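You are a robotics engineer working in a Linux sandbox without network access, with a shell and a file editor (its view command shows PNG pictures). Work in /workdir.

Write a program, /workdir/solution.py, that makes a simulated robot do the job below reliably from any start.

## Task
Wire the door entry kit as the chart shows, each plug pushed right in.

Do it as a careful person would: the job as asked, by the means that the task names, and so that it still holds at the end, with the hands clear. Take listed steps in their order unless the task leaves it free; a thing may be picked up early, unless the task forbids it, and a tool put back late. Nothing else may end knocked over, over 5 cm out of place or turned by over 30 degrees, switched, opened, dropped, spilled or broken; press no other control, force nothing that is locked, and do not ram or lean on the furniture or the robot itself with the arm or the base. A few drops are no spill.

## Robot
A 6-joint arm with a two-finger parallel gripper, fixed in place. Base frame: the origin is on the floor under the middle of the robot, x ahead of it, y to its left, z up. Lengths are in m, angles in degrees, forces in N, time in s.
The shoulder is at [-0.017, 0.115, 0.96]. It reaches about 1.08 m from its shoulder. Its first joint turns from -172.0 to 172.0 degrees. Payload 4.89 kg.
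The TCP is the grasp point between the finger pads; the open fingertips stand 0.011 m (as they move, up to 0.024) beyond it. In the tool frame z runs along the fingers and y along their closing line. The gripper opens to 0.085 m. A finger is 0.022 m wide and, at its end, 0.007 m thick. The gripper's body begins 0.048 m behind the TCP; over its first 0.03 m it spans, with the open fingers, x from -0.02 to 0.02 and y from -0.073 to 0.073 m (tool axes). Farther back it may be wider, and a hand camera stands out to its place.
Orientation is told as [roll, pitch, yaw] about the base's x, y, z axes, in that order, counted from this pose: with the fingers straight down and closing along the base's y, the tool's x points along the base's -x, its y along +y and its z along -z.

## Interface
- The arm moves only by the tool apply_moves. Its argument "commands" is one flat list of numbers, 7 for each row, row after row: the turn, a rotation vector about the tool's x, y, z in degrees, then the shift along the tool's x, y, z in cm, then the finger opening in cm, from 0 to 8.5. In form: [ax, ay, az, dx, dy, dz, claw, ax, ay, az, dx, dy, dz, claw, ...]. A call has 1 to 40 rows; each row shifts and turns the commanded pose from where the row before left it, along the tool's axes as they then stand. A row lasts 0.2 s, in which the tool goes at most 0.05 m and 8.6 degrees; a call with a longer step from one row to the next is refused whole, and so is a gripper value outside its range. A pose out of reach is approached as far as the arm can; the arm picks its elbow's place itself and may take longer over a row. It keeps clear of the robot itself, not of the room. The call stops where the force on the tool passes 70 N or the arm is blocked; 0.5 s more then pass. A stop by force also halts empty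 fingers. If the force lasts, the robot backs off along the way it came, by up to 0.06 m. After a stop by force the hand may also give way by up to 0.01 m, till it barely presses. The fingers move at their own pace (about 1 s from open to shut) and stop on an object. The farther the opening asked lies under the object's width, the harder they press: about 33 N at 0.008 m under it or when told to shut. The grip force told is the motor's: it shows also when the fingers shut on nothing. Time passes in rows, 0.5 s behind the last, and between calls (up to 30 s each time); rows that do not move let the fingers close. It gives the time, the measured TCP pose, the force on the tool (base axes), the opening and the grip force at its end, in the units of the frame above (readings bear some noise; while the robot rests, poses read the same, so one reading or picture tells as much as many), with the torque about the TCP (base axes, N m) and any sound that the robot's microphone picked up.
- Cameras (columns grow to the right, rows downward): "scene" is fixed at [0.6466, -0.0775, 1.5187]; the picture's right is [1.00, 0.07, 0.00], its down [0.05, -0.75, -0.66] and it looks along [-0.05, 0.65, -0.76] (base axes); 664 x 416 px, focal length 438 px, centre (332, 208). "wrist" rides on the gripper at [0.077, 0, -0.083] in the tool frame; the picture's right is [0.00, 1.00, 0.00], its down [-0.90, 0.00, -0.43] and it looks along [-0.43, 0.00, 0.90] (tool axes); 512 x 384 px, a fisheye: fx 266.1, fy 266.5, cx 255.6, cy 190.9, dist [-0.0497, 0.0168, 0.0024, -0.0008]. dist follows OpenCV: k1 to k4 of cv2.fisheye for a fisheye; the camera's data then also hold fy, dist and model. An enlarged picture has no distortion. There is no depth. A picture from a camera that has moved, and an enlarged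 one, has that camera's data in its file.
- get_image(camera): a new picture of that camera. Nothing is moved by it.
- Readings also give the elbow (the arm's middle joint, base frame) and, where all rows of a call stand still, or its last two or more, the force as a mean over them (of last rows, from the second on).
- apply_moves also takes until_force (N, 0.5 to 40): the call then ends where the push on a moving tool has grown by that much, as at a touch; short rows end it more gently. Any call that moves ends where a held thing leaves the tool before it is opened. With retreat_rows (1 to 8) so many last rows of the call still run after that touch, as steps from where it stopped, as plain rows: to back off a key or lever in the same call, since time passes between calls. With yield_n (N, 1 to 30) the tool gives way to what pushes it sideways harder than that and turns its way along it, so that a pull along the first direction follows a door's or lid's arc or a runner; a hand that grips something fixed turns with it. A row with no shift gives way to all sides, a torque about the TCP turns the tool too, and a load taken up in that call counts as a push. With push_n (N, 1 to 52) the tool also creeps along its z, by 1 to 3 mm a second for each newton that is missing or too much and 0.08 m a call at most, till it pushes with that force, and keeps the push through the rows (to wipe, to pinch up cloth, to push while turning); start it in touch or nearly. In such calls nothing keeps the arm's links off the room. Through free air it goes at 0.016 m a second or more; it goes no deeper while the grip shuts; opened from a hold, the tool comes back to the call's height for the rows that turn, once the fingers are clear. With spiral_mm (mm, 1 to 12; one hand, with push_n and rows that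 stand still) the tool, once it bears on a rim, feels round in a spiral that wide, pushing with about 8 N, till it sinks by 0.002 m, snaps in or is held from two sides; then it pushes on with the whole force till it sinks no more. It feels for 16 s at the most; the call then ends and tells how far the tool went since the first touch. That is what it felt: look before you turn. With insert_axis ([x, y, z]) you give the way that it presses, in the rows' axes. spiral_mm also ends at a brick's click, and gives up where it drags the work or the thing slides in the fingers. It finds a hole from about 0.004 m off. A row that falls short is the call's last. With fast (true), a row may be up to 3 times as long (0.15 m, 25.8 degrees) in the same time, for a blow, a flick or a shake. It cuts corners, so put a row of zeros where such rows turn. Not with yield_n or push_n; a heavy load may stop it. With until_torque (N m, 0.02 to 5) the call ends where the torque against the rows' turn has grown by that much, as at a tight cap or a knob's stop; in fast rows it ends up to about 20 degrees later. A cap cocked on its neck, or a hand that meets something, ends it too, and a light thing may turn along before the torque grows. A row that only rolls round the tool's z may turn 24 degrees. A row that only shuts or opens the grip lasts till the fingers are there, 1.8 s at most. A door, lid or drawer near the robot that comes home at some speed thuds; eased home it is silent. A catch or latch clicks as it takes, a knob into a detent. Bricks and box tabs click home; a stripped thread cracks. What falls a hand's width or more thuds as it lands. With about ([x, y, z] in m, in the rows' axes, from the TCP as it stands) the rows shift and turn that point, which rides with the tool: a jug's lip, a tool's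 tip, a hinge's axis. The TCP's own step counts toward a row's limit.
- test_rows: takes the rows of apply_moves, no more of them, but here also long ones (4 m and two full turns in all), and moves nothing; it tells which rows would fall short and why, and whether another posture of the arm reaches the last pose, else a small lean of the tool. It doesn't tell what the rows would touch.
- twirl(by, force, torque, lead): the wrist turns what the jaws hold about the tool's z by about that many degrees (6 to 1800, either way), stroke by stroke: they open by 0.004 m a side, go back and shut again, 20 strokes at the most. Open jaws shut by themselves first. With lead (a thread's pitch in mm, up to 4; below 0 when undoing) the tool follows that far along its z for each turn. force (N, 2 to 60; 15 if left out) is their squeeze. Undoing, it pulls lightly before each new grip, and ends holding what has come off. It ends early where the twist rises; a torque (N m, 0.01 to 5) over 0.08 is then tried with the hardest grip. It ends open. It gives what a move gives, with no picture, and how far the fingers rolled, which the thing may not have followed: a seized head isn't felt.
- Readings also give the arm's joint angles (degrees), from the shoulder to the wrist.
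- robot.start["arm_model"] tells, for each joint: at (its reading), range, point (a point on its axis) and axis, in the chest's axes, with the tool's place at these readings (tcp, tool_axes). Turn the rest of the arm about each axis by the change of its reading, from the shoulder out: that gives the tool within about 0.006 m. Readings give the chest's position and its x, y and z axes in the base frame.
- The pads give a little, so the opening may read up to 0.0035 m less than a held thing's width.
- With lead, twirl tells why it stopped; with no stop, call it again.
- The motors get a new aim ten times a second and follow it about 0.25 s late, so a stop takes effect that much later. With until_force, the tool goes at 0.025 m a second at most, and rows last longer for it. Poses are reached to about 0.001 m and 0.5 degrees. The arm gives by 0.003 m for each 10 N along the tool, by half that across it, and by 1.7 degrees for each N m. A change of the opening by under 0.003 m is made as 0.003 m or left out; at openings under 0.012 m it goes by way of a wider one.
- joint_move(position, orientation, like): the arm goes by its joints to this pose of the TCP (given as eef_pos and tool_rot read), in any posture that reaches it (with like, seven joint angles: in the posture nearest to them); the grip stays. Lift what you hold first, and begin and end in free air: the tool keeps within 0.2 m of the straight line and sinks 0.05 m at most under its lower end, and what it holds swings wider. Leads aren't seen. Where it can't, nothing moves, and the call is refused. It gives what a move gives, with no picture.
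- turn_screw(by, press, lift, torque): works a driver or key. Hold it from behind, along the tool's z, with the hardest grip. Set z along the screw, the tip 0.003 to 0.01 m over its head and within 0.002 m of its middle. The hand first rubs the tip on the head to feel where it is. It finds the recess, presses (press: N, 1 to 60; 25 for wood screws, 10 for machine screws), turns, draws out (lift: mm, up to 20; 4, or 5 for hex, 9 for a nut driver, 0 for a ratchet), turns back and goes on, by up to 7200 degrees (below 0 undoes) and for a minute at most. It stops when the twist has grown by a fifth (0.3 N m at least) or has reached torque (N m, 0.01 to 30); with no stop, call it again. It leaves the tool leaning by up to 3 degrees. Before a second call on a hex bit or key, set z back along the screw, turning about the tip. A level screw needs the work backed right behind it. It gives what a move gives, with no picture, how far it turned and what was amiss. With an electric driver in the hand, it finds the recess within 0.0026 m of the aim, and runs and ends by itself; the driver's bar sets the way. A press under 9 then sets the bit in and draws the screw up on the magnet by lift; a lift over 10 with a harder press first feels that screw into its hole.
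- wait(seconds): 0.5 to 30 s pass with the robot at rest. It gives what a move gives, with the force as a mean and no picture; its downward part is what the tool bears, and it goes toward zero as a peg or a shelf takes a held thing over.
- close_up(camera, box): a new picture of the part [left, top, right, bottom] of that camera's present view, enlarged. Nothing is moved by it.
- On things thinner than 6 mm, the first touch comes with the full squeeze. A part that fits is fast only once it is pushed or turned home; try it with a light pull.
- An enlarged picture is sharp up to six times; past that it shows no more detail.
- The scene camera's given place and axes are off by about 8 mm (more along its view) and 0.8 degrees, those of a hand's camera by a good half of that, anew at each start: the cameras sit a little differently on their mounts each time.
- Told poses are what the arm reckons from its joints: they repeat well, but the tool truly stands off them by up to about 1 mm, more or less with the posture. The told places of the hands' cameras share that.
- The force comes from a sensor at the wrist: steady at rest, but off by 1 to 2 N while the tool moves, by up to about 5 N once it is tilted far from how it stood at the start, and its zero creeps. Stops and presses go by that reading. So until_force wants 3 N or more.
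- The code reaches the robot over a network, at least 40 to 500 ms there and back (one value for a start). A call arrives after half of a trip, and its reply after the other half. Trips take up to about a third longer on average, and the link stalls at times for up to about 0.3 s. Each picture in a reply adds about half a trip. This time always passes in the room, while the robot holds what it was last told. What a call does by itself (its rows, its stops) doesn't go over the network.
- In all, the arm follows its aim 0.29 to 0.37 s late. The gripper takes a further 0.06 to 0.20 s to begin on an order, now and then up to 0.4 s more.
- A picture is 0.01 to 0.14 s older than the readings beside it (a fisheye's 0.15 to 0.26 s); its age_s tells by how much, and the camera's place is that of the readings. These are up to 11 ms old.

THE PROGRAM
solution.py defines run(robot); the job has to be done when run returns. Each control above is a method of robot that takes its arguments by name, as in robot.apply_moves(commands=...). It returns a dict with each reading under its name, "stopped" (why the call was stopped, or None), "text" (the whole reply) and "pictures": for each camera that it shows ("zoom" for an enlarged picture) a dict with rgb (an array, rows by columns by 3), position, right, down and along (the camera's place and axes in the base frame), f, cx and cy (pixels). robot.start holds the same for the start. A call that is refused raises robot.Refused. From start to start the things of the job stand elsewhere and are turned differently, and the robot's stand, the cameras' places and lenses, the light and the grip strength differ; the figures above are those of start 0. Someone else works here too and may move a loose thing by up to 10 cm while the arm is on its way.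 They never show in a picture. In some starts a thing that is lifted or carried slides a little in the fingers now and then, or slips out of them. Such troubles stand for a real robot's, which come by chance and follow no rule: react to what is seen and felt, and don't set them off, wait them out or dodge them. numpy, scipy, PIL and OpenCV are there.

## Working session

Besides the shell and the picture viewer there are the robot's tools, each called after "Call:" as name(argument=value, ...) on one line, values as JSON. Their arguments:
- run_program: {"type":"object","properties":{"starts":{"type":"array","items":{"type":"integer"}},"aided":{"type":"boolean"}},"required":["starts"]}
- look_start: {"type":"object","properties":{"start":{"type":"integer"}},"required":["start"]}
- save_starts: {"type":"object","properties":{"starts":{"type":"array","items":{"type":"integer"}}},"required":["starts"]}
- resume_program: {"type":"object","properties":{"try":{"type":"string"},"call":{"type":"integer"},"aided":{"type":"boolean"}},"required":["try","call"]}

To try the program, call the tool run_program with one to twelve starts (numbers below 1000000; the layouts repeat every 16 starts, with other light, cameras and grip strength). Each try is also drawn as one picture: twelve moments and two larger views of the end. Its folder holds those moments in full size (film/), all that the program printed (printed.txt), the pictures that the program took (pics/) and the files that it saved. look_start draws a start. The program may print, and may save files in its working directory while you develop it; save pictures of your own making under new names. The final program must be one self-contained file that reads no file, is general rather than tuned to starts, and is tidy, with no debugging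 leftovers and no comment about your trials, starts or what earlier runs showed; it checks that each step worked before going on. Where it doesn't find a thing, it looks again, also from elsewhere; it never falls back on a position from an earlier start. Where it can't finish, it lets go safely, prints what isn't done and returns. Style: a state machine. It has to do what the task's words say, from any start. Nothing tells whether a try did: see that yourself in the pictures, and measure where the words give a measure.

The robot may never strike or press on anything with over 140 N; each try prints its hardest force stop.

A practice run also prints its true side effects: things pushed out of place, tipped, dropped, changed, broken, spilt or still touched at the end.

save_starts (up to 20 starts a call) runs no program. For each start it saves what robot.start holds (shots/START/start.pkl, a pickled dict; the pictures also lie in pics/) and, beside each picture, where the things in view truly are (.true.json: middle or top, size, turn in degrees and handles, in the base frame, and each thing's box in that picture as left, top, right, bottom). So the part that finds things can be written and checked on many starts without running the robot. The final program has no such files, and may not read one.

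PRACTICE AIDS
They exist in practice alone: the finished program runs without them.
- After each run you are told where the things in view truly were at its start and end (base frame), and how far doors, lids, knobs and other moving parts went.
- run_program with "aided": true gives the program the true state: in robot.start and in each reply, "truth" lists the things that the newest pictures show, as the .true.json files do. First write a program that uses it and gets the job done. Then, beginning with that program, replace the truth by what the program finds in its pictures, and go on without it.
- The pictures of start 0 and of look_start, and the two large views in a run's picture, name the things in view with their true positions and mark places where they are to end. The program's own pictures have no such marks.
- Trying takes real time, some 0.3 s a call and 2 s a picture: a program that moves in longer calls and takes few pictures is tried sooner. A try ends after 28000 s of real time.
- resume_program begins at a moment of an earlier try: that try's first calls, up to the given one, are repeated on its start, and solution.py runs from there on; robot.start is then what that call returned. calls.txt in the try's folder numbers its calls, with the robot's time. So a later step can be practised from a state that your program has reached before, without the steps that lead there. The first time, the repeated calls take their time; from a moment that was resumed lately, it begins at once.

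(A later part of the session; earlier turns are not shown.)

View /tmp/m.png

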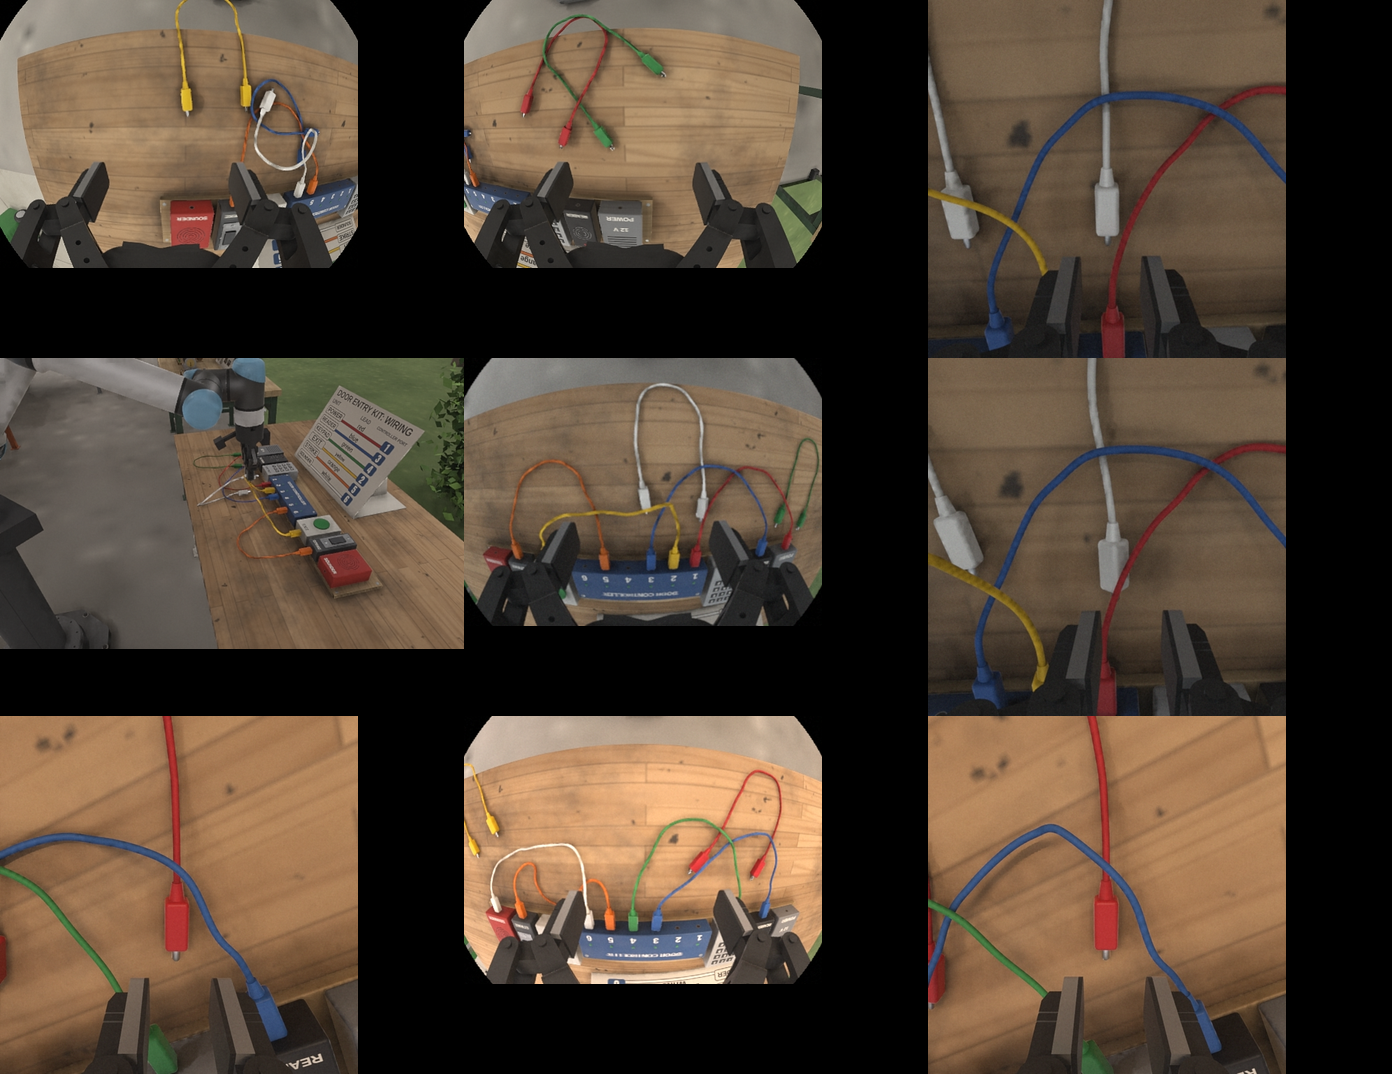

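```bash
cd /workdir && wc -l src/*.py && cat src/10_head.py src/20_arm.py
```

```text
  111 src/10_head.py
  103 src/20_arm.py
   69 src/30_cam.py
  150 src/40_kit.py
   80 src/50_label.py
  177 src/60_plug.py
   40 src/65_cord.py
   49 src/70_plan.py
  172 src/75_grasp.py
  523 src/80_job.py
 1474 total
"""Wires the door entry kit: each coloured lead from its unit to its controller port."""
import itertools

import cv2
import numpy as np
from scipy import ndimage
from scipy.optimize import least_squares, minimize
from scipy.sparse import coo_matrix
from scipy.sparse.csgraph import dijkstra
from scipy.spatial import cKDTree
from scipy.spatial.transform import Rotation

# The kit's wiring chart: lead colour -> the two sockets that it joins.
CHART = {
    "red": ("POWER", "port 1"),
    "blue": ("READER", "port 3"),
    "green": ("KEYPAD", "port 4"),
    "yellow": ("EXIT", "port 2"),
    "orange": ("STRIKE", "port 5"),
    "white": ("SOUNDER", "port 6"),
}
COLOURS = list(CHART)

# The kit's own frame: origin on the table under the middle of the controller's front face,
# x along the row to the right, y into the sockets, z up. Lengths in m.
SOCKET_X = {
    "POWER": -0.300, "READER": -0.226, "KEYPAD": -0.156,
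    "port 1": -0.090, "port 2": -0.054, "port 3": -0.018,
    "port 4": 0.018, "port 5": 0.054, "port 6": 0.090,
    "EXIT": 0.158, "STRIKE": 0.228, "SOUNDER": 0.300,
}
SOCKET_Z = 0.0338
TABLE_EDGE = -0.276
BOARD_TOP = 0.013
UNIT_TOP = 0.0513

# A plug's own frame: origin in the middle of its square body, x toward the pin.
BODY_HALF = np.array([0.0155, 0.007, 0.007])
BODY_ROUNDING = 0.0025
PLUG_END = 0.026
PIN_LENGTH = 0.0105
PIN_RADIUS = 0.0028
CORD_RADIUS = 0.0022
CORD_LENGTH = 0.34

# The hand, in the tool's frame.
CAMERA_AT = np.array([0.077, 0.0, -0.083])
FINGER_TIP = 0.024
FINGER_HALF_WIDTH = 0.011
FINGER_THICKNESS = 0.007

UP = np.array([0.0, 0.0, 1.0])
FINGERS_DOWN = np.diag([-1.0, 1.0, -1.0])


# ---------------------------------------------------------------- geometry

def turn(axes, degrees):
    return Rotation.from_euler(axes, degrees, degrees=True).as_matrix()


def wrap(degrees):
    return (degrees + 180.0) % 360.0 - 180.0


def heading(vector):
    return np.degrees(np.arctan2(vector[1], vector[0]))


def direction(yaw):
    return np.array([np.cos(np.radians(yaw)), np.sin(np.radians(yaw)), 0.0])


def hand_axes(yaw, lean):
    """Tool axes facing yaw, camera at the back, with the fingertips swung ahead by lean."""
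    return turn("ZY", [yaw, -lean]) @ FINGERS_DOWN


def lattice(*ranges):
    return np.stack(np.meshgrid(*ranges, indexing="ij"), axis=-1)


def box_corners(x, y, z):
    return lattice(x, y, z).reshape(-1, 3)


class Pose:
    """A rigid frame: origin p and axes R (as columns)."""

    def __init__(self, p, R):
        self.p, self.R = np.array(p, float), np.array(R, float)

    def __matmul__(self, other):
        return Pose(self.p + self.R @ other.p, self.R @ other.R)

    def inverse(self):
        return Pose(-self.R.T @ self.p, self.R.T)

    def outer(self, points):
        return np.asarray(points) @ self.R.T + self.p

    def inner(self, points):
        return (np.asarray(points) - self.p) @ self.R

    def shifted(self, by):
        return Pose(self.p + by, self.R)

    def at_height(self, z):
        return Pose([self.p[0], self.p[1], z], self.R)


# ---------------------------------------------------------------- the arm

class Arm:
    """Moves the tool through poses given in a frame of the caller's choice."""

    def __init__(self, robot):
        self.robot = robot
        self.frame = Pose(np.zeros(3), np.eye(3))
        self.reply = robot.start
        self.base_aim = self.pose
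        self.opening = min(0.085, robot.start["gripper_width"])
        model = robot.start["arm_model"]
        chest = Pose(robot.start["chest position"], np.transpose(robot.start["chest axes"]))
        joints = chest.outer(model["point"])
        axes = np.array(model["axis"]) @ chest.R.T
        self.root = joints[0]
        self.span = np.linalg.norm(np.cross(np.diff(joints[2:5], axis=0), axes[1]), axis=1).sum()
        self.side_offset = axes[1] @ (joints[5] - joints[0])
        self.wrist_link, self.hand_link = np.abs(axes[5:7] @ (chest.outer(model["tcp"]) - joints[5]))

    @property
    def pose(self):
        told = Pose(self.reply["eef_pos"], turn("xyz", self.reply["tool_rot"]) @ FINGERS_DOWN)
        return self.frame.inverse() @ told

    @property
    def aim(self):
        return self.frame.inverse() @ self.base_aim

    @property
    def force(self):
        return np.array(self.reply.get("mean force", self.reply["ft_force"])) @ self.frame.R

    @property
    def width(self):
        return self.reply["gripper_width"]

    def bearing(self, point):
        """The yaw under which the arm's first joint sees a point."""
        return heading(np.asarray(point)[:2] - self.frame.inner(self.root)[:2])

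    def reaches(self, pose, spare=0.012):
        """Whether the elbow stays bent and the last joint within its range at this pose."""
        tool = self.frame @ pose
        wrist = tool.p - tool.R[:, 2] * self.hand_link - self.root
        radius = max(np.hypot(*wrist[:2]), 0.2)
        normal = direction(heading(wrist) - np.degrees(np.arcsin(self.side_offset / radius)) + 90)
        link = np.cross(tool.R[:, 2], normal)
        link /= np.linalg.norm(link)
        rest = wrist - link * self.wrist_link - normal * self.side_offset
        roll = np.degrees(np.arccos(np.clip(-tool.R[:, 0] @ link, -1, 1)))
        return np.linalg.norm(rest) < self.span - spare and roll < 168

    def _between(self, start, end, step):
        """Poses from start to end; the yaw goes the way round that the last joint allows."""
        yaws, tilts = [], []
        for pose in (start, end):
            ahead = self.bearing(pose.p) - 9
            yaws.append(ahead + wrap(heading(pose.R[:, 1]) - 90 - ahead))
            tilts.append(turn("z", -yaws[-1]) @ pose.R)
        tilt = Rotation.from_matrix(tilts[0].T @ tilts[1]).as_rotvec()
        angle = abs(yaws[1] - yaws[0]) + np.degrees(np.linalg.norm(tilt))
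        count = int(max(1, np.ceil(np.linalg.norm(end.p - start.p) / step), np.ceil(angle / 8.3)))
        return [Pose(start.p + s * (end.p - start.p),
                     turn("z", yaws[0] + s * (yaws[1] - yaws[0])) @ tilts[0]
                     @ Rotation.from_rotvec(s * tilt).as_matrix())
                for s in np.arange(1, count + 1) / count]

    def move(self, *waypoints, opening=None, step=0.045, rest=1, **options):
        """Goes through the waypoints and rests for some rows. False if the move was stopped."""
        if opening is not None:
            self.opening = opening
        path = [self.aim]
        for waypoint in waypoints:
            path += self._between(path[-1], waypoint, step)
        path += [path[-1]] * rest
        for first in range(0, len(path) - 1, 40):
            part = path[first:first + 41]
            rows = []
            for before, after in zip(part, part[1:]):
                change = before.inverse() @ after
                rows += [*Rotation.from_matrix(change.R).as_rotvec(degrees=True),
                         *(change.p * 100), self.opening * 100]
            self.reply = self.robot.apply_moves(commands=[round(float(x), 5) for x in rows], **options)
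            give = 0.008 + 0.0004 * np.linalg.norm(self.force)
            if self.reply["stopped"] or np.linalg.norm(self.pose.p - part[-1].p) > give:
                if step != 0.001: log("STOP", str(self.reply["stopped"])[11:60], "of", len(part) - 1, ((self.pose.p - part[-1].p) * 1000).round(1), self.force.round(1))  #D
                self.base_aim = self.frame @ self.pose
                return False
            self.base_aim = self.frame @ part[-1]
        return True

    def settle(self, pose, tolerance=0.0005, **options):
        """Goes to a pose in free air, and corrects until the tool reads as being there."""
        self.move(pose, rest=3, **options)
        for _ in range(4):
            self.base_aim = self.frame @ self.pose
            if np.abs(self.pose.p - pose.p).max() < tolerance:
                return True
            self.move(pose, rest=2)
        return np.linalg.norm(self.pose.p - pose.p) < 0.002
```

```bash
cd /workdir && cat src/80_job.py
```

```text
# ---------------------------------------------------------------- the job

HOVER = 0.1
CARRY = 0.075
HOIST = 0.43
STANDOFF = 0.02
AIMS = (0.0005, 0.0005, 0.003, -0.002)
SNAG_FORCE = 5
PUSH_FORCE = 48
TRIES_PER_LEAD = 16


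class Job:
    """The state machine: each state does one step, checks it and returns the next state."""

    def __init__(self, robot):
        self.robot = robot
        self.arm = Arm(robot)
        self.first_pose = self.arm.pose
        self.guess, self.looks = None, 0
        self.mount, self.white = np.zeros(6), None
        self.seated, self.pushed_again = set(), set()
        self.views, self.loose, self.above = [], {}, {}
        self.tries = dict.fromkeys(COLOURS, 0)
        self.searches = dict.fromkeys(COLOURS, 0)
        self.troubles, self.phantoms = [], []
        self.colour = self.target = self.plug = self.hold = self.seat = None
        self.candidates = self.spot = self.around = self.way = self.cord = None
        self.lean = self.misses = self.snags = 0
        self.idle, self.snapped, self.pushed_hard = np.zeros(3), False, False

    # ---- looking

    def shot(self):
        picture = self.robot.get_image(camera="wrist")["pictures"]["wrist"]
        return picture, self.arm.frame @ self.arm.pose, self.arm.width

    def labelled(self, picture, opening):
        view = View(picture, self.arm.frame, self.mount, self.arm.pose, opening)
        view.labels = label_leads(view, self.white)
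        note(self, view)  #D
        return view

    def close_up(self, point, half_size):
        """An enlarged wrist picture of what lies within half_size of a point."""
        first = self.robot.start["pictures"]["wrist"]
        view = View(first, mount=self.mount)
        view.camera = self.arm.pose @ self.first_pose.inverse() @ view.camera
        half = min(170.0, half_size * first["f"] / np.linalg.norm(point - view.camera.p))
        middle = np.clip(view.project(point), half, np.array(view.rgb.shape[1::-1]) - half)
        box = [int(edge) for edge in (*(middle - half), *(middle + half))]
        picture = self.robot.close_up(camera="wrist", box=box)["pictures"]["zoom"]
        return self.labelled(picture, self.arm.width + 0.003 * (self.hold is not None))

    def see_hold(self):
        """How far from its supposed place the held plug shows (None if it doesn't show), and the picture."""
        view = self.close_up((self.arm.pose @ self.hold).outer([0.006, 0, 0]), 0.038)
        slide = body_offset(view, COLOURS.index(self.colour), view.hand @ self.hold)
        log("  hold", show(view.hand @ self.hold), None if slide is None else (body_offset.last * 1000).round(1), true(self, view.hand @ self.hold))  #D
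        return slide, view

    def look_around(self, plug):
        """Three close pictures of a plug, from its two sides and from behind."""
        yaw = heading(plug.R[:, 0])
        facing = 90 + np.clip(wrap(yaw - 90), -60, 60)
        left = direction(facing + 90) * (1 if (self.arm.aim.p - plug.p) @ direction(facing + 90) > 0 else -1)
        views = []
        for ahead, aside in ((0.035, 0.055), (0.035, -0.055), (-0.005, 0.0)):
            place = plug.p + ahead * direction(facing) + aside * left
            self.arm.move(self.reachable([*place[:2], HOVER + 0.005], facing), opening=0.023, rest=3)
            views.append(self.close_up(plug.p - 0.012 * direction(yaw), 0.085))
        return views

    def gap(self, colour, name):
        """How far the plug stands out of a socket, seen from above; inf if none is in it."""
        self.arm.move(self.reachable([SOCKET_X[name], -0.005, HOVER], 90), opening=0.03, rest=3)
        view = self.close_up(seat(name).outer([-0.006, 0, 0]), 0.04)
        fits = [fit_plug([view], COLOURS.index(colour), seat(name).shifted([0, -out, 0]),
                         [0.006, 0.001, 0.0001, 3, 0.3, 15]) for out in (0.0, 0.005)]
        plug, match = max(fits, key=lambda fit: round(fit[1], 1))
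        log("  gap", name, show(plug), round(match, 2), true(self, plug))  #D
        return seat(name).p[1] - plug.p[1] if match > 0.45 else np.inf

    # ---- moving

    def reachable(self, position, yaw, lean=0.0):
        """The hand at a place, leaning no more than the arm's reach asks for."""
        for swing in (0.0, 0.5, 1.0):
            for more in np.arange(lean, 36, 3.0):
                pose = Pose(position, hand_axes(yaw + swing * wrap(self.arm.bearing(position) - yaw), more))
                if self.arm.reaches(pose):
                    return pose
        return pose

    def sighting(self, target, yaw, lean, distance, slant):
        """The hand's pose that has its camera see target under slant degrees from the fingers' line."""
        sight = np.array([-np.sin(np.radians(slant)), 0, np.cos(np.radians(slant))])
        for more in np.arange(lean, 46, 2.5):
            axes = hand_axes(yaw, more)
            pose = Pose(np.asarray(target) - axes @ (CAMERA_AT + distance * sight), axes)
            if self.arm.reaches(pose):
                break
        return pose

    def rise(self, height=HOVER):
        aim = self.arm.aim
        if aim.p[2] < height - 0.002:
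            self.arm.move(aim.at_height(height), step=0.02, rest=0)

    # ---- bookkeeping

    def open_sockets(self, colour):
        return [name for name in CHART[colour] if name not in self.seated]

    def holding(self):
        return self.arm.width > 2 * BODY_HALF[1] - 0.0025

    def is_seated(self, plug):
        return any(inside_plug(seat(name).inner(plug.p), 0.004) for name in self.seated)

    def count_near(self, notes, colour, plug):
        return sum(noted == colour and np.linalg.norm(place - plug.p) < 0.015 for noted, place in notes)

    def take_stock(self, views, colour):
        """Notes a lead's loose plugs, and forgets any socket that turns out to be empty."""
        for name in set(CHART[colour]) & self.seated:
            body = seat(name).outer(PLUG_ON[:36] * [1, 0.5, 0.5])
            labels = np.array([view.sample(view.labels, body, smooth=False, outside=UNSEEN)
                               for view in views if abs(view.camera.p[0] - SOCKET_X[name]) < 0.2])
            if (labels == NOTHING).sum() > 10 + 3 * (labels == COLOURS.index(colour)).sum():
                log("  EMPTY", name)  #D
                self.seated.remove(name)
        self.loose.pop(colour, None)
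        wanted = len(self.open_sockets(colour))
        if wanted and self.tries[colour] < TRIES_PER_LEAD:
            plugs = [plug for plug in find_plugs(views, colour, 0.25)
                     if not self.is_seated(plug) and not self.count_near(self.phantoms, colour, plug)]
            log("  ", colour, *map(show, plugs))  #D
            self.loose[colour] = plugs[:wanted]

    # ---- states

    def locate(self):
        """Finds the kit roughly: in the start's pictures, else in new ones from other places."""
        if self.looks > 6:
            return self.finish
        pictures = self.robot.start["pictures"].values()
        if self.looks:
            swing = Pose(np.zeros(3), turn("z", (0, 20, -25, 45, -50, 10, -10)[self.looks]))
            self.arm.move(self.arm.aim.at_height(self.first_pose.p[2]))
            place = swing.outer(self.first_pose.p) + 0.06 * UP
            self.arm.move(self.reachable(place, heading(place), 10), rest=3)
            pictures = [self.robot.get_image(camera=name)["pictures"][name] for name in ("scene", "wrist")]
        self.looks += 1
        self.guess = find_kit([View(picture) for picture in pictures])
        return self.locate if self.guess is None else self.confirm

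    def confirm(self):
        """Makes sure of the kit's place from above before the hand goes near."""
        for _ in range(2):
            views = []
            for x in (-0.02, 0.22):
                place = [*self.guess.outer([x, -0.1, 0])[:2], self.first_pose.p[2]]
                self.arm.move(self.reachable(place, heading(self.guess.R[:, 1]), 12), rest=3)
                views.append(View(self.shot()[0]))
            before, self.guess = self.guess, find_kit(views)
            if self.guess is None:
                break
            if np.linalg.norm(self.guess.p - before.p) < 0.05:
                return self.measure
        return self.locate

    def measure(self):
        """Looks at the sockets from several sides to fix the kit's place and the camera's mount."""
        arm = self.arm
        base, arm.frame = arm.frame, self.guess
        shots = []
        for x, *look in ((0.22, 90, 25, 0.2, 25), (0.2, 140, 20, 0.2, 28), (0.05, 40, 30, 0.2, 28),
                         (0, 90, -5, 0.2, 42), (0, 90, 38, 0.18, 12), (-0.05, 140, 30, 0.2, 28),
                         (-0.2, 40, 20, 0.2, 28), (-0.22, 90, 25, 0.2, 25)):
            arm.move(self.sighting([x, 0, SOCKET_Z], *look), rest=3)
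            if arm.reply["stopped"]:
                break
            shots.append(self.shot())
        fit = None if arm.reply["stopped"] else calibrate(shots, arm.frame)
        if fit is None:
            arm.frame = base
            return self.locate
        arm.frame, self.mount = fit
        self.white = white_point([View(picture, arm.frame, self.mount, arm.frame.inverse() @ hand, opening)
                                  for picture, hand, opening in shots])
        return self.survey

    def survey(self):
        """Looks over the whole strip in front of the kit and lists the loose plugs."""
        self.rise()
        self.views = []
        stations = np.array([-0.33, -0.165, 0.0, 0.165, 0.33])
        for x in stations if self.arm.aim.p[0] < 0 else stations[::-1]:
            self.arm.move(self.reachable([x, -0.14, 0.175], 90, -8), opening=0.085, rest=2)
            self.views.append(self.labelled(self.shot()[0], self.arm.width))
        for colour in COLOURS:
            self.take_stock(self.views, colour)
        self.above = {colour: trace_cord(self.views, colour, plugs)[1]
                      for colour, plugs in self.loose.items() if len(plugs) == 2}
        return self.choose

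    def search(self):
        """Looks for a missing plug from nearer by, and each time from another distance to the kit."""
        y = (-0.1, -0.2, -0.05, -0.28)[self.searches[self.colour] % 4]
        self.searches[self.colour] += 1
        self.phantoms = [note for note in self.phantoms if note[0] != self.colour]
        views = []
        for x in np.linspace(-0.45, 0.45, 13) * (1 if self.arm.aim.p[0] < 0 else -1):
            self.arm.move(self.reachable([x, y + 0.03, 0.135], 90), opening=0.085, rest=2)
            views.append(self.close_up(np.array([x, y, 0.0]), 0.14))
        self.take_stock(views, self.colour)
        if self.loose.get(self.colour) == []:
            end = cord_end(self.views, self.colour, at_edge=self.searches[self.colour] % 2)
            if end is not None and np.isfinite(self.plan_tug(end)):
                return self.tug
        return self.choose

    def choose(self):
        """Picks the next lead, a begun one first, and the socket that its next plug goes to."""
        if not self.loose:
            return self.verify
        begun = [colour for colour in self.loose if len(self.open_sockets(colour)) == 1]
        found = {colour: plugs for colour, plugs in self.loose.items() if plugs}
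        self.colour = begun[0] if begun else best_order(found or self.loose, self.above)[0]
        self.tries[self.colour] += 1
        self.candidates = sorted(self.loose[self.colour], key=lambda plug: plug.p[1])
        sockets = self.open_sockets(self.colour)
        self.target, self.spot = (sockets[0], None) if begun else layout(self.views, self.colour)
        for plug, name in itertools.product(self.loose[self.colour], sockets):
            if in_socket(plug, name):
                self.candidates, self.target, self.spot = [plug], name, None
        log("CHOOSE", self.colour, self.target, self.spot)  #D
        return self.inspect if self.candidates else self.search

    def lean_for(self, plug):
        """The least lean of the hand with which it reaches both a plug and the target socket."""
        frame = Pose(plug.p * [1, 1, 0], turn("z", heading(plug.R[:, 0])))
        for lean in np.arange(np.clip(np.degrees(np.arcsin(plug.R[2, 0])), 0, 30), 31, 2.0):
            pinch = pinch_pose(frame, (0.0, 0.0), plug.p[2] - BODY_HALF[2], lean)
            pushing = seat(self.target).shifted([0, 0.012, 0]) @ squared_up(pinch.inverse() @ plug, 0).inverse()
            if all(map(self.arm.reaches, (pinch, pinch.at_height(HOVER), pushing, pushing.at_height(HOVER)))):
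                return lean
        return None

    def plan_tug(self, plug):
        """Picks a place on the cord by which to draw a plug out, and gives the trouble of that."""
        views = sorted(self.views, key=lambda view: abs(view.camera.p[0] - plug.p[0]))[:3]
        cost, self.cord = Surroundings(views, self.colour, plug, self.seated, 0.19).cord_grip()
        log("  tugcost", round(cost, 1))  #D
        return cost if self.cord is None else cost + 6 + 6 * self.count_near(self.troubles, self.colour, self.cord)

    def inspect(self):
        """Looks closely at the lead's plugs, and plans the easiest way for the fingers to one of them."""
        least, seen = np.inf, []
        for rough in self.candidates:
            views = self.look_around(rough)
            plugs = [plug for plug in find_plugs(views, self.colour, 0.42)
                     if np.linalg.norm(plug.p - rough.p) < 0.04 and not self.is_seated(plug)]
            log("  inspect", *map(show, plugs), true(self, rough))  #D
            if not plugs:
                self.phantoms.append((self.colour, rough.p))
            for plug in plugs[:1]:
                seen.append(plug)
                lean = self.lean_for(plug)
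                if lean is None:
                    continue
                around = Surroundings(views, self.colour, plug, self.seated, 0.09)
                cost, *way = around.best_way(lean)
                log("  way", round(cost, 1), (np.hstack(way) * 1000).round(1), "lean", round(lean, 1))  #D
                cost += 6 * self.count_near(self.troubles, self.colour, plug)
                if cost < least:
                    least, self.plug, self.around, self.way, self.lean = cost, plug, around, way, lean
            if least < 2:
                break
        if seen and least > 12 and self.plan_tug(seen[0]) < least:
            return self.tug
        return self.grasp if np.isfinite(least) else self.survey

    def grasp(self):
        """Brings the fingers round the plug, makes sure that it is still there, and grips it."""
        arm, frame = self.arm, self.around.frame
        self.troubles.append((self.colour, self.plug.p))
        landing, grip, opening, floor = self.way
        level = self.plug.p[2] + BODY_HALF[2] + 0.002
        places = [(landing, level)] * 2 + [((landing[0], 0.0), level)] * 4 if landing[1] else []
        places += [((landing[0], 0.0), floor), ((grip, 0.0), floor)]
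        path = [pinch_pose(frame, *place, self.lean) for place in places]
        clear = max(level, self.around.top[self.around.swept(landing, landing, -1, 0.022)].max()) + 0.006
        arm.move(path[0].at_height(HOVER), opening=opening, rest=0)
        if not (arm.settle(pinch_pose(frame, landing, clear, self.lean), 0.001, step=0.02)
                and arm.move(*path, step=0.005, rest=2, until_force=7)):
            return self.back_off
        view = self.close_up(self.plug.p, 0.036)
        plug, match = fit_plug([view], COLOURS.index(self.colour), self.plug, [0.006, 0.003, 0.0002, 4, 1, 12])
        log("  between", show(plug), round(match, 2))  #D
        if match < 0.4:
            return self.back_off
        moved = frame.inner(plug.p)[0]
        if abs(moved) > 0.002 and not in_socket(plug, self.target):
            arm.move(arm.aim.shifted(moved * frame.R[:, 0]), step=0.005, until_force=7)
        arm.move(opening=0.0, rest=2)
        hold = arm.pose.inverse() @ plug
        widest = 0.0205 if abs(roll_in_hand(hold)) > 12 else 0.0152
        log("  grip", arm.width, arm.reply["gripper_force"], round(roll_in_hand(hold)))  #D
        if not self.holding() or arm.width > widest:
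            return self.back_off
        self.hold = squared_up(hold, arm.width)
        self.misses = self.snags = 0
        if in_socket(plug, self.target):
            self.seat = (arm.pose @ self.hold).shifted([0, seat(self.target).p[1] - plug.p[1], 0])
            self.idle = arm.force
            return self.push
        return self.lift

    def tug(self):
        """Pinches the cord of a plug that the fingers can't get at, and draws the plug out by it."""
        arm, cord = self.arm, self.cord
        self.troubles.append((self.colour, cord.p))
        facing = cord if cord.R[1, 0] > -0.5 else cord @ Pose(np.zeros(3), turn("z", 180))
        for lean in np.arange(0.0, 31, 3.0):
            pinch = pinch_pose(facing, (0.0, 0.0), 0.0006, lean)
            if arm.reaches(pinch):
                break
        arm.settle(pinch.at_height(HOVER), 0.001, opening=0.016)
        arm.move(pinch, step=0.005, until_force=6)
        if arm.pose.p[2] > pinch.p[2] + 0.004:
            return self.back_off
        arm.move(opening=0.0, rest=2)
        log("  TUG", show(cord), arm.width)  #D
        if 0.001 < arm.width < 0.006:
            swing = 0.0 if facing is cord else 60 * np.sign(cord.R[0, 0])
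            out = Pose(pinch.p + 0.04 * UP - 0.08 * cord.R[:, 0], turn("z", swing) @ pinch.R)
            out.p[1] = np.clip(out.p[1], TABLE_EDGE + 0.01, -0.12)
            arm.move(pinch.shifted(0.03 * UP), out, step=0.01, until_force=SNAG_FORCE)
            arm.move(arm.aim.at_height(pinch.p[2] + 0.008), step=0.005, until_force=SNAG_FORCE)
        return self.back_off

    def lift(self):
        """Backs the plug out from under any cord, and lifts it over the other leads."""
        arm = self.arm
        out = arm.aim.shifted(0.002 * UP - self.around.way_out(*self.way[:2]) * self.around.frame.R[:, 0])
        free = arm.move(out, out.shifted((CARRY - self.plug.p[2]) * UP), step=0.01, until_force=SNAG_FORCE)
        if not (free and self.holding()):
            return self.put_down
        return self.carry if self.spot is None else self.hoist

    def hoist(self):
        """Lifts the whole lead out from among the others, until it hangs free."""
        arm = self.arm
        x, y, _ = np.mean([plug.p for plug in self.candidates], axis=0)
        top = self.reachable([x, np.clip(y - 0.02, -0.16, -0.1), HOIST], heading(self.plug.R[:, 0]), self.lean)
        free = arm.move(top, step=0.02, until_force=SNAG_FORCE + min(self.tries[self.colour], 7))
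        self.robot.get_image(camera="scene")  #D
        return self.lay_out if free and self.holding() else self.put_down

    def lay_out(self):
        """Sets the hanging plug on a bare place, and lays the cord from there toward the socket."""
        arm = self.arm
        yaw = heading(gate(self.target) - self.spot)
        over = self.reachable(self.spot + 0.045 * direction(yaw) + HOIST * UP, yaw, self.lean)
        end = self.reachable(gate(self.target) + (HOVER + 0.02) * UP, yaw, self.lean)
        free = arm.move(over, step=0.015, rest=4) and arm.move(end, step=0.015)
        return self.carry if free and self.holding() else self.put_down

    def carry(self):
        """Carries the plug to just before its socket; after a snag, once more by a higher way."""
        arm = self.arm
        here, goal = arm.aim @ self.hold, seat(self.target)
        height = CARRY + 0.08 * self.snags
        lane = np.clip(here.p[1], -0.15, -0.1)
        start = arm.aim.shifted([0.2 * (goal.p[0] - here.p[0]), min(0.0, lane - here.p[1]), height - here.p[2]])
        path = [Pose([goal.p[0], y, z], goal.R) @ self.hold.inverse()
                for y, z in ((lane, height), (-0.055, CARRY), (goal.p[1] - STANDOFF, goal.p[2]))]
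        origin = arm.aim
        free = arm.move(start, *path, step=0.02, until_force=SNAG_FORCE)
        if not self.holding():
            return self.put_down
        if free:
            return self.align
        back = origin.at_height(max(HOVER, arm.aim.p[2])).p - arm.aim.p
        arm.move(arm.aim.shifted(back * [0, 0, 1] + back * [1, 1, 0] * min(1.0, 0.05 / (np.hypot(*back[:2]) + 1e-9))),
                 step=0.01, until_force=SNAG_FORCE)
        self.snags += 1
        return self.carry if self.snags < 2 else self.put_down

    def before_seat(self, short, aside=0.0):
        """The hand's pose that has the held plug that far from its seat."""
        return self.seat.shifted([aside, -short, 0]) @ self.hold.inverse()

    def align(self):
        """Looks at plug and socket together, to line the pin up with the hole."""
        arm = self.arm
        self.seat = seat(self.target)
        arm.settle(self.before_seat(STANDOFF), 0.002, step=0.005)
        slide, view = self.see_hold()
        if slide is None or abs(slide[0]) > 0.009 or not self.holding() or self.misses >= len(AIMS):
            return self.put_down
        self.hold = self.hold @ Pose(slide, np.eye(3))
        for place in spot_sockets(view, [self.target], (0.003, 0.003)).values():
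            ray = view.ray(*place)
            self.seat = self.seat.shifted(view.camera.p - ray * view.camera.p[1] / ray[1] - socket(self.target))
        log("  socket", ((self.seat.p - seat(self.target).p) * 1000).round(1))  #D
        return self.feel if abs(slide[0]) > 0.0025 or self.misses == 1 else self.enter

    def feel(self):
        """Touches the face beside the hole: that tells how far the plug has slid along the camera's sight."""
        arm = self.arm
        arm.move(self.before_seat(STANDOFF, 0.008), step=0.005, rest=2)
        arm.move(self.before_seat(0.0, 0.008), step=0.001, rest=0, until_force=4)
        ahead = (self.before_seat(PIN_LENGTH).p - arm.pose.p)[1]
        arm.move(self.before_seat(STANDOFF, 0.008), step=0.005)
        sight = self.hold.p - CAMERA_AT
        self.hold = self.hold.shifted(ahead * sight / (sight @ self.hold.R[:, 0]))
        log("  FEEL", round(ahead * 1000, 1), show(self.hold))  #D
        return self.enter if abs(ahead) < 0.009 and self.hold.p[2] < FINGER_TIP else self.put_down

    def enter(self):
        """Feeds the pin in; if it stays on the rim, aims anew."""
        arm = self.arm
        self.seat = self.seat.shifted(AIMS[self.misses] * UP)
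        if not arm.reaches(self.before_seat(-0.007), 0.003) or self.before_seat(0.0).R[1, 2] < -0.3:
            return self.put_down
        arm.settle(self.before_seat(PIN_LENGTH + 0.0025), step=0.005)
        self.idle = arm.force
        if self.press(-0.003)[0] < 0.0076:
            return self.push
        self.misses += 1
        log("  MISS")  #D
        return self.align

    def press(self, depth):
        """Aims the plug at a depth past its seat. Gives how far short of the seat it stays, and the force."""
        home = self.before_seat(0.0)
        self.arm.move(Pose(home.p + [0, depth, 0], self.arm.aim.R), step=0.002, rest=2)
        log("  press", round(depth, 4), ((self.arm.pose.p - home.p) * 1000).round(1), (self.arm.force - self.idle).round(1), self.arm.reply.get("heard"))  #D
        return (home.p - self.arm.pose.p)[1], (self.idle - self.arm.force)[1]

    def push(self):
        """Pushes harder and harder until the plug snaps home, then eases off."""
        arm = self.arm
        snapped = "snap" in str(arm.reply.get("heard"))
        for depth in np.arange(0.001, 0.02, 0.003):
            short, force = self.press(depth)
            snapped |= "snap" in str(arm.reply.get("heard"))
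            if snapped or force > PUSH_FORCE or short < -0.003 or arm.reply["stopped"]:
                break
        self.press(0.0008 - short)
        if not snapped:
            log("  NOSNAP")  #D
            slide = self.see_hold()[0]
            if slide is None or short - slide[0] > 0.007:
                self.misses += 1
                return self.align
        self.snapped, self.pushed_hard = snapped, force > PUSH_FORCE or short < -0.003
        return self.release

    def release(self):
        """Lets the plug go. It counts as in if it snapped, or sits flush after a hard push."""
        self.hold = None
        self.arm.move(opening=self.arm.width + 0.007, rest=2)
        self.rise()
        if self.snapped or self.pushed_hard and self.gap(self.colour, self.target) < 0.003:
            self.seated.add(self.target)
            self.phantoms = []
            log("  SEATED", self.colour, self.target)  #D
        return self.survey

    def put_down(self):
        """Lays what the hand holds on a bare place of the table."""
        arm = self.arm
        if arm.width < 0.001:
            log("  LOST")  #D
            return self.back_off
        here = arm.aim @ self.hold
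        spot = free_spot(self.views, self.colour, here.p, set(CHART[self.colour]) & self.seated)
        log("  PUTDOWN", spot.round(3))  #D
        other = next(name for name in CHART[self.colour] if name != self.target)
        above = self.reachable(spot + (HOVER + 0.005) * UP, 90 - 45 * np.sign(spot[0] - SOCKET_X[other]), self.lean)
        away = arm.aim.shifted([0, min(0.0, -0.05 - here.p[1]), 0])
        arm.move(away, away.at_height(max(HOVER, away.p[2])), above, step=0.02, until_force=SNAG_FORCE)
        arm.move(arm.aim.at_height(FINGER_TIP + 0.004), step=0.005, until_force=SNAG_FORCE)
        return self.back_off

    def back_off(self):
        """Opens the fingers where they are, near the table, and starts over."""
        self.hold = None
        self.arm.move(opening=max(0.021, self.arm.width + 0.004), rest=2)
        return self.survey

    def verify(self):
        """Looks closely at every plug once more; one that isn't flush is done again."""
        owner = {name: colour for colour in COLOURS for name in CHART[colour]}
        names = sorted(self.seated - self.pushed_again, key=SOCKET_X.get, reverse=bool(self.arm.aim.p[0] > 0))
        doubtful = {name for name in names if self.gap(owner[name], name) > 0.003}
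        log("  DOUBTFUL", doubtful)  #D
        self.seated -= doubtful
        self.pushed_again |= doubtful
        return self.survey if doubtful else self.finish

    def finish(self):
        """Takes the hand clear and reports."""
        if self.white is not None:
            self.rise()
            self.arm.move(self.reachable([self.arm.aim.p[0] / 2, -0.2, 0.25], 90), opening=0.085)
        missing = [f"{colour} lead to {name}" for colour in COLOURS for name in self.open_sockets(colour)]
        print("Not done: " + ", ".join(missing) if missing else "All six leads are wired.")
        return None


def run(robot):
    robot = Spy(robot)  #D
    job = Job(robot)
    state = job.locate
    state = resumed(job, state)  #D
    while state is not None:
        checkpoint(job, state)  #D
        state = state()
```

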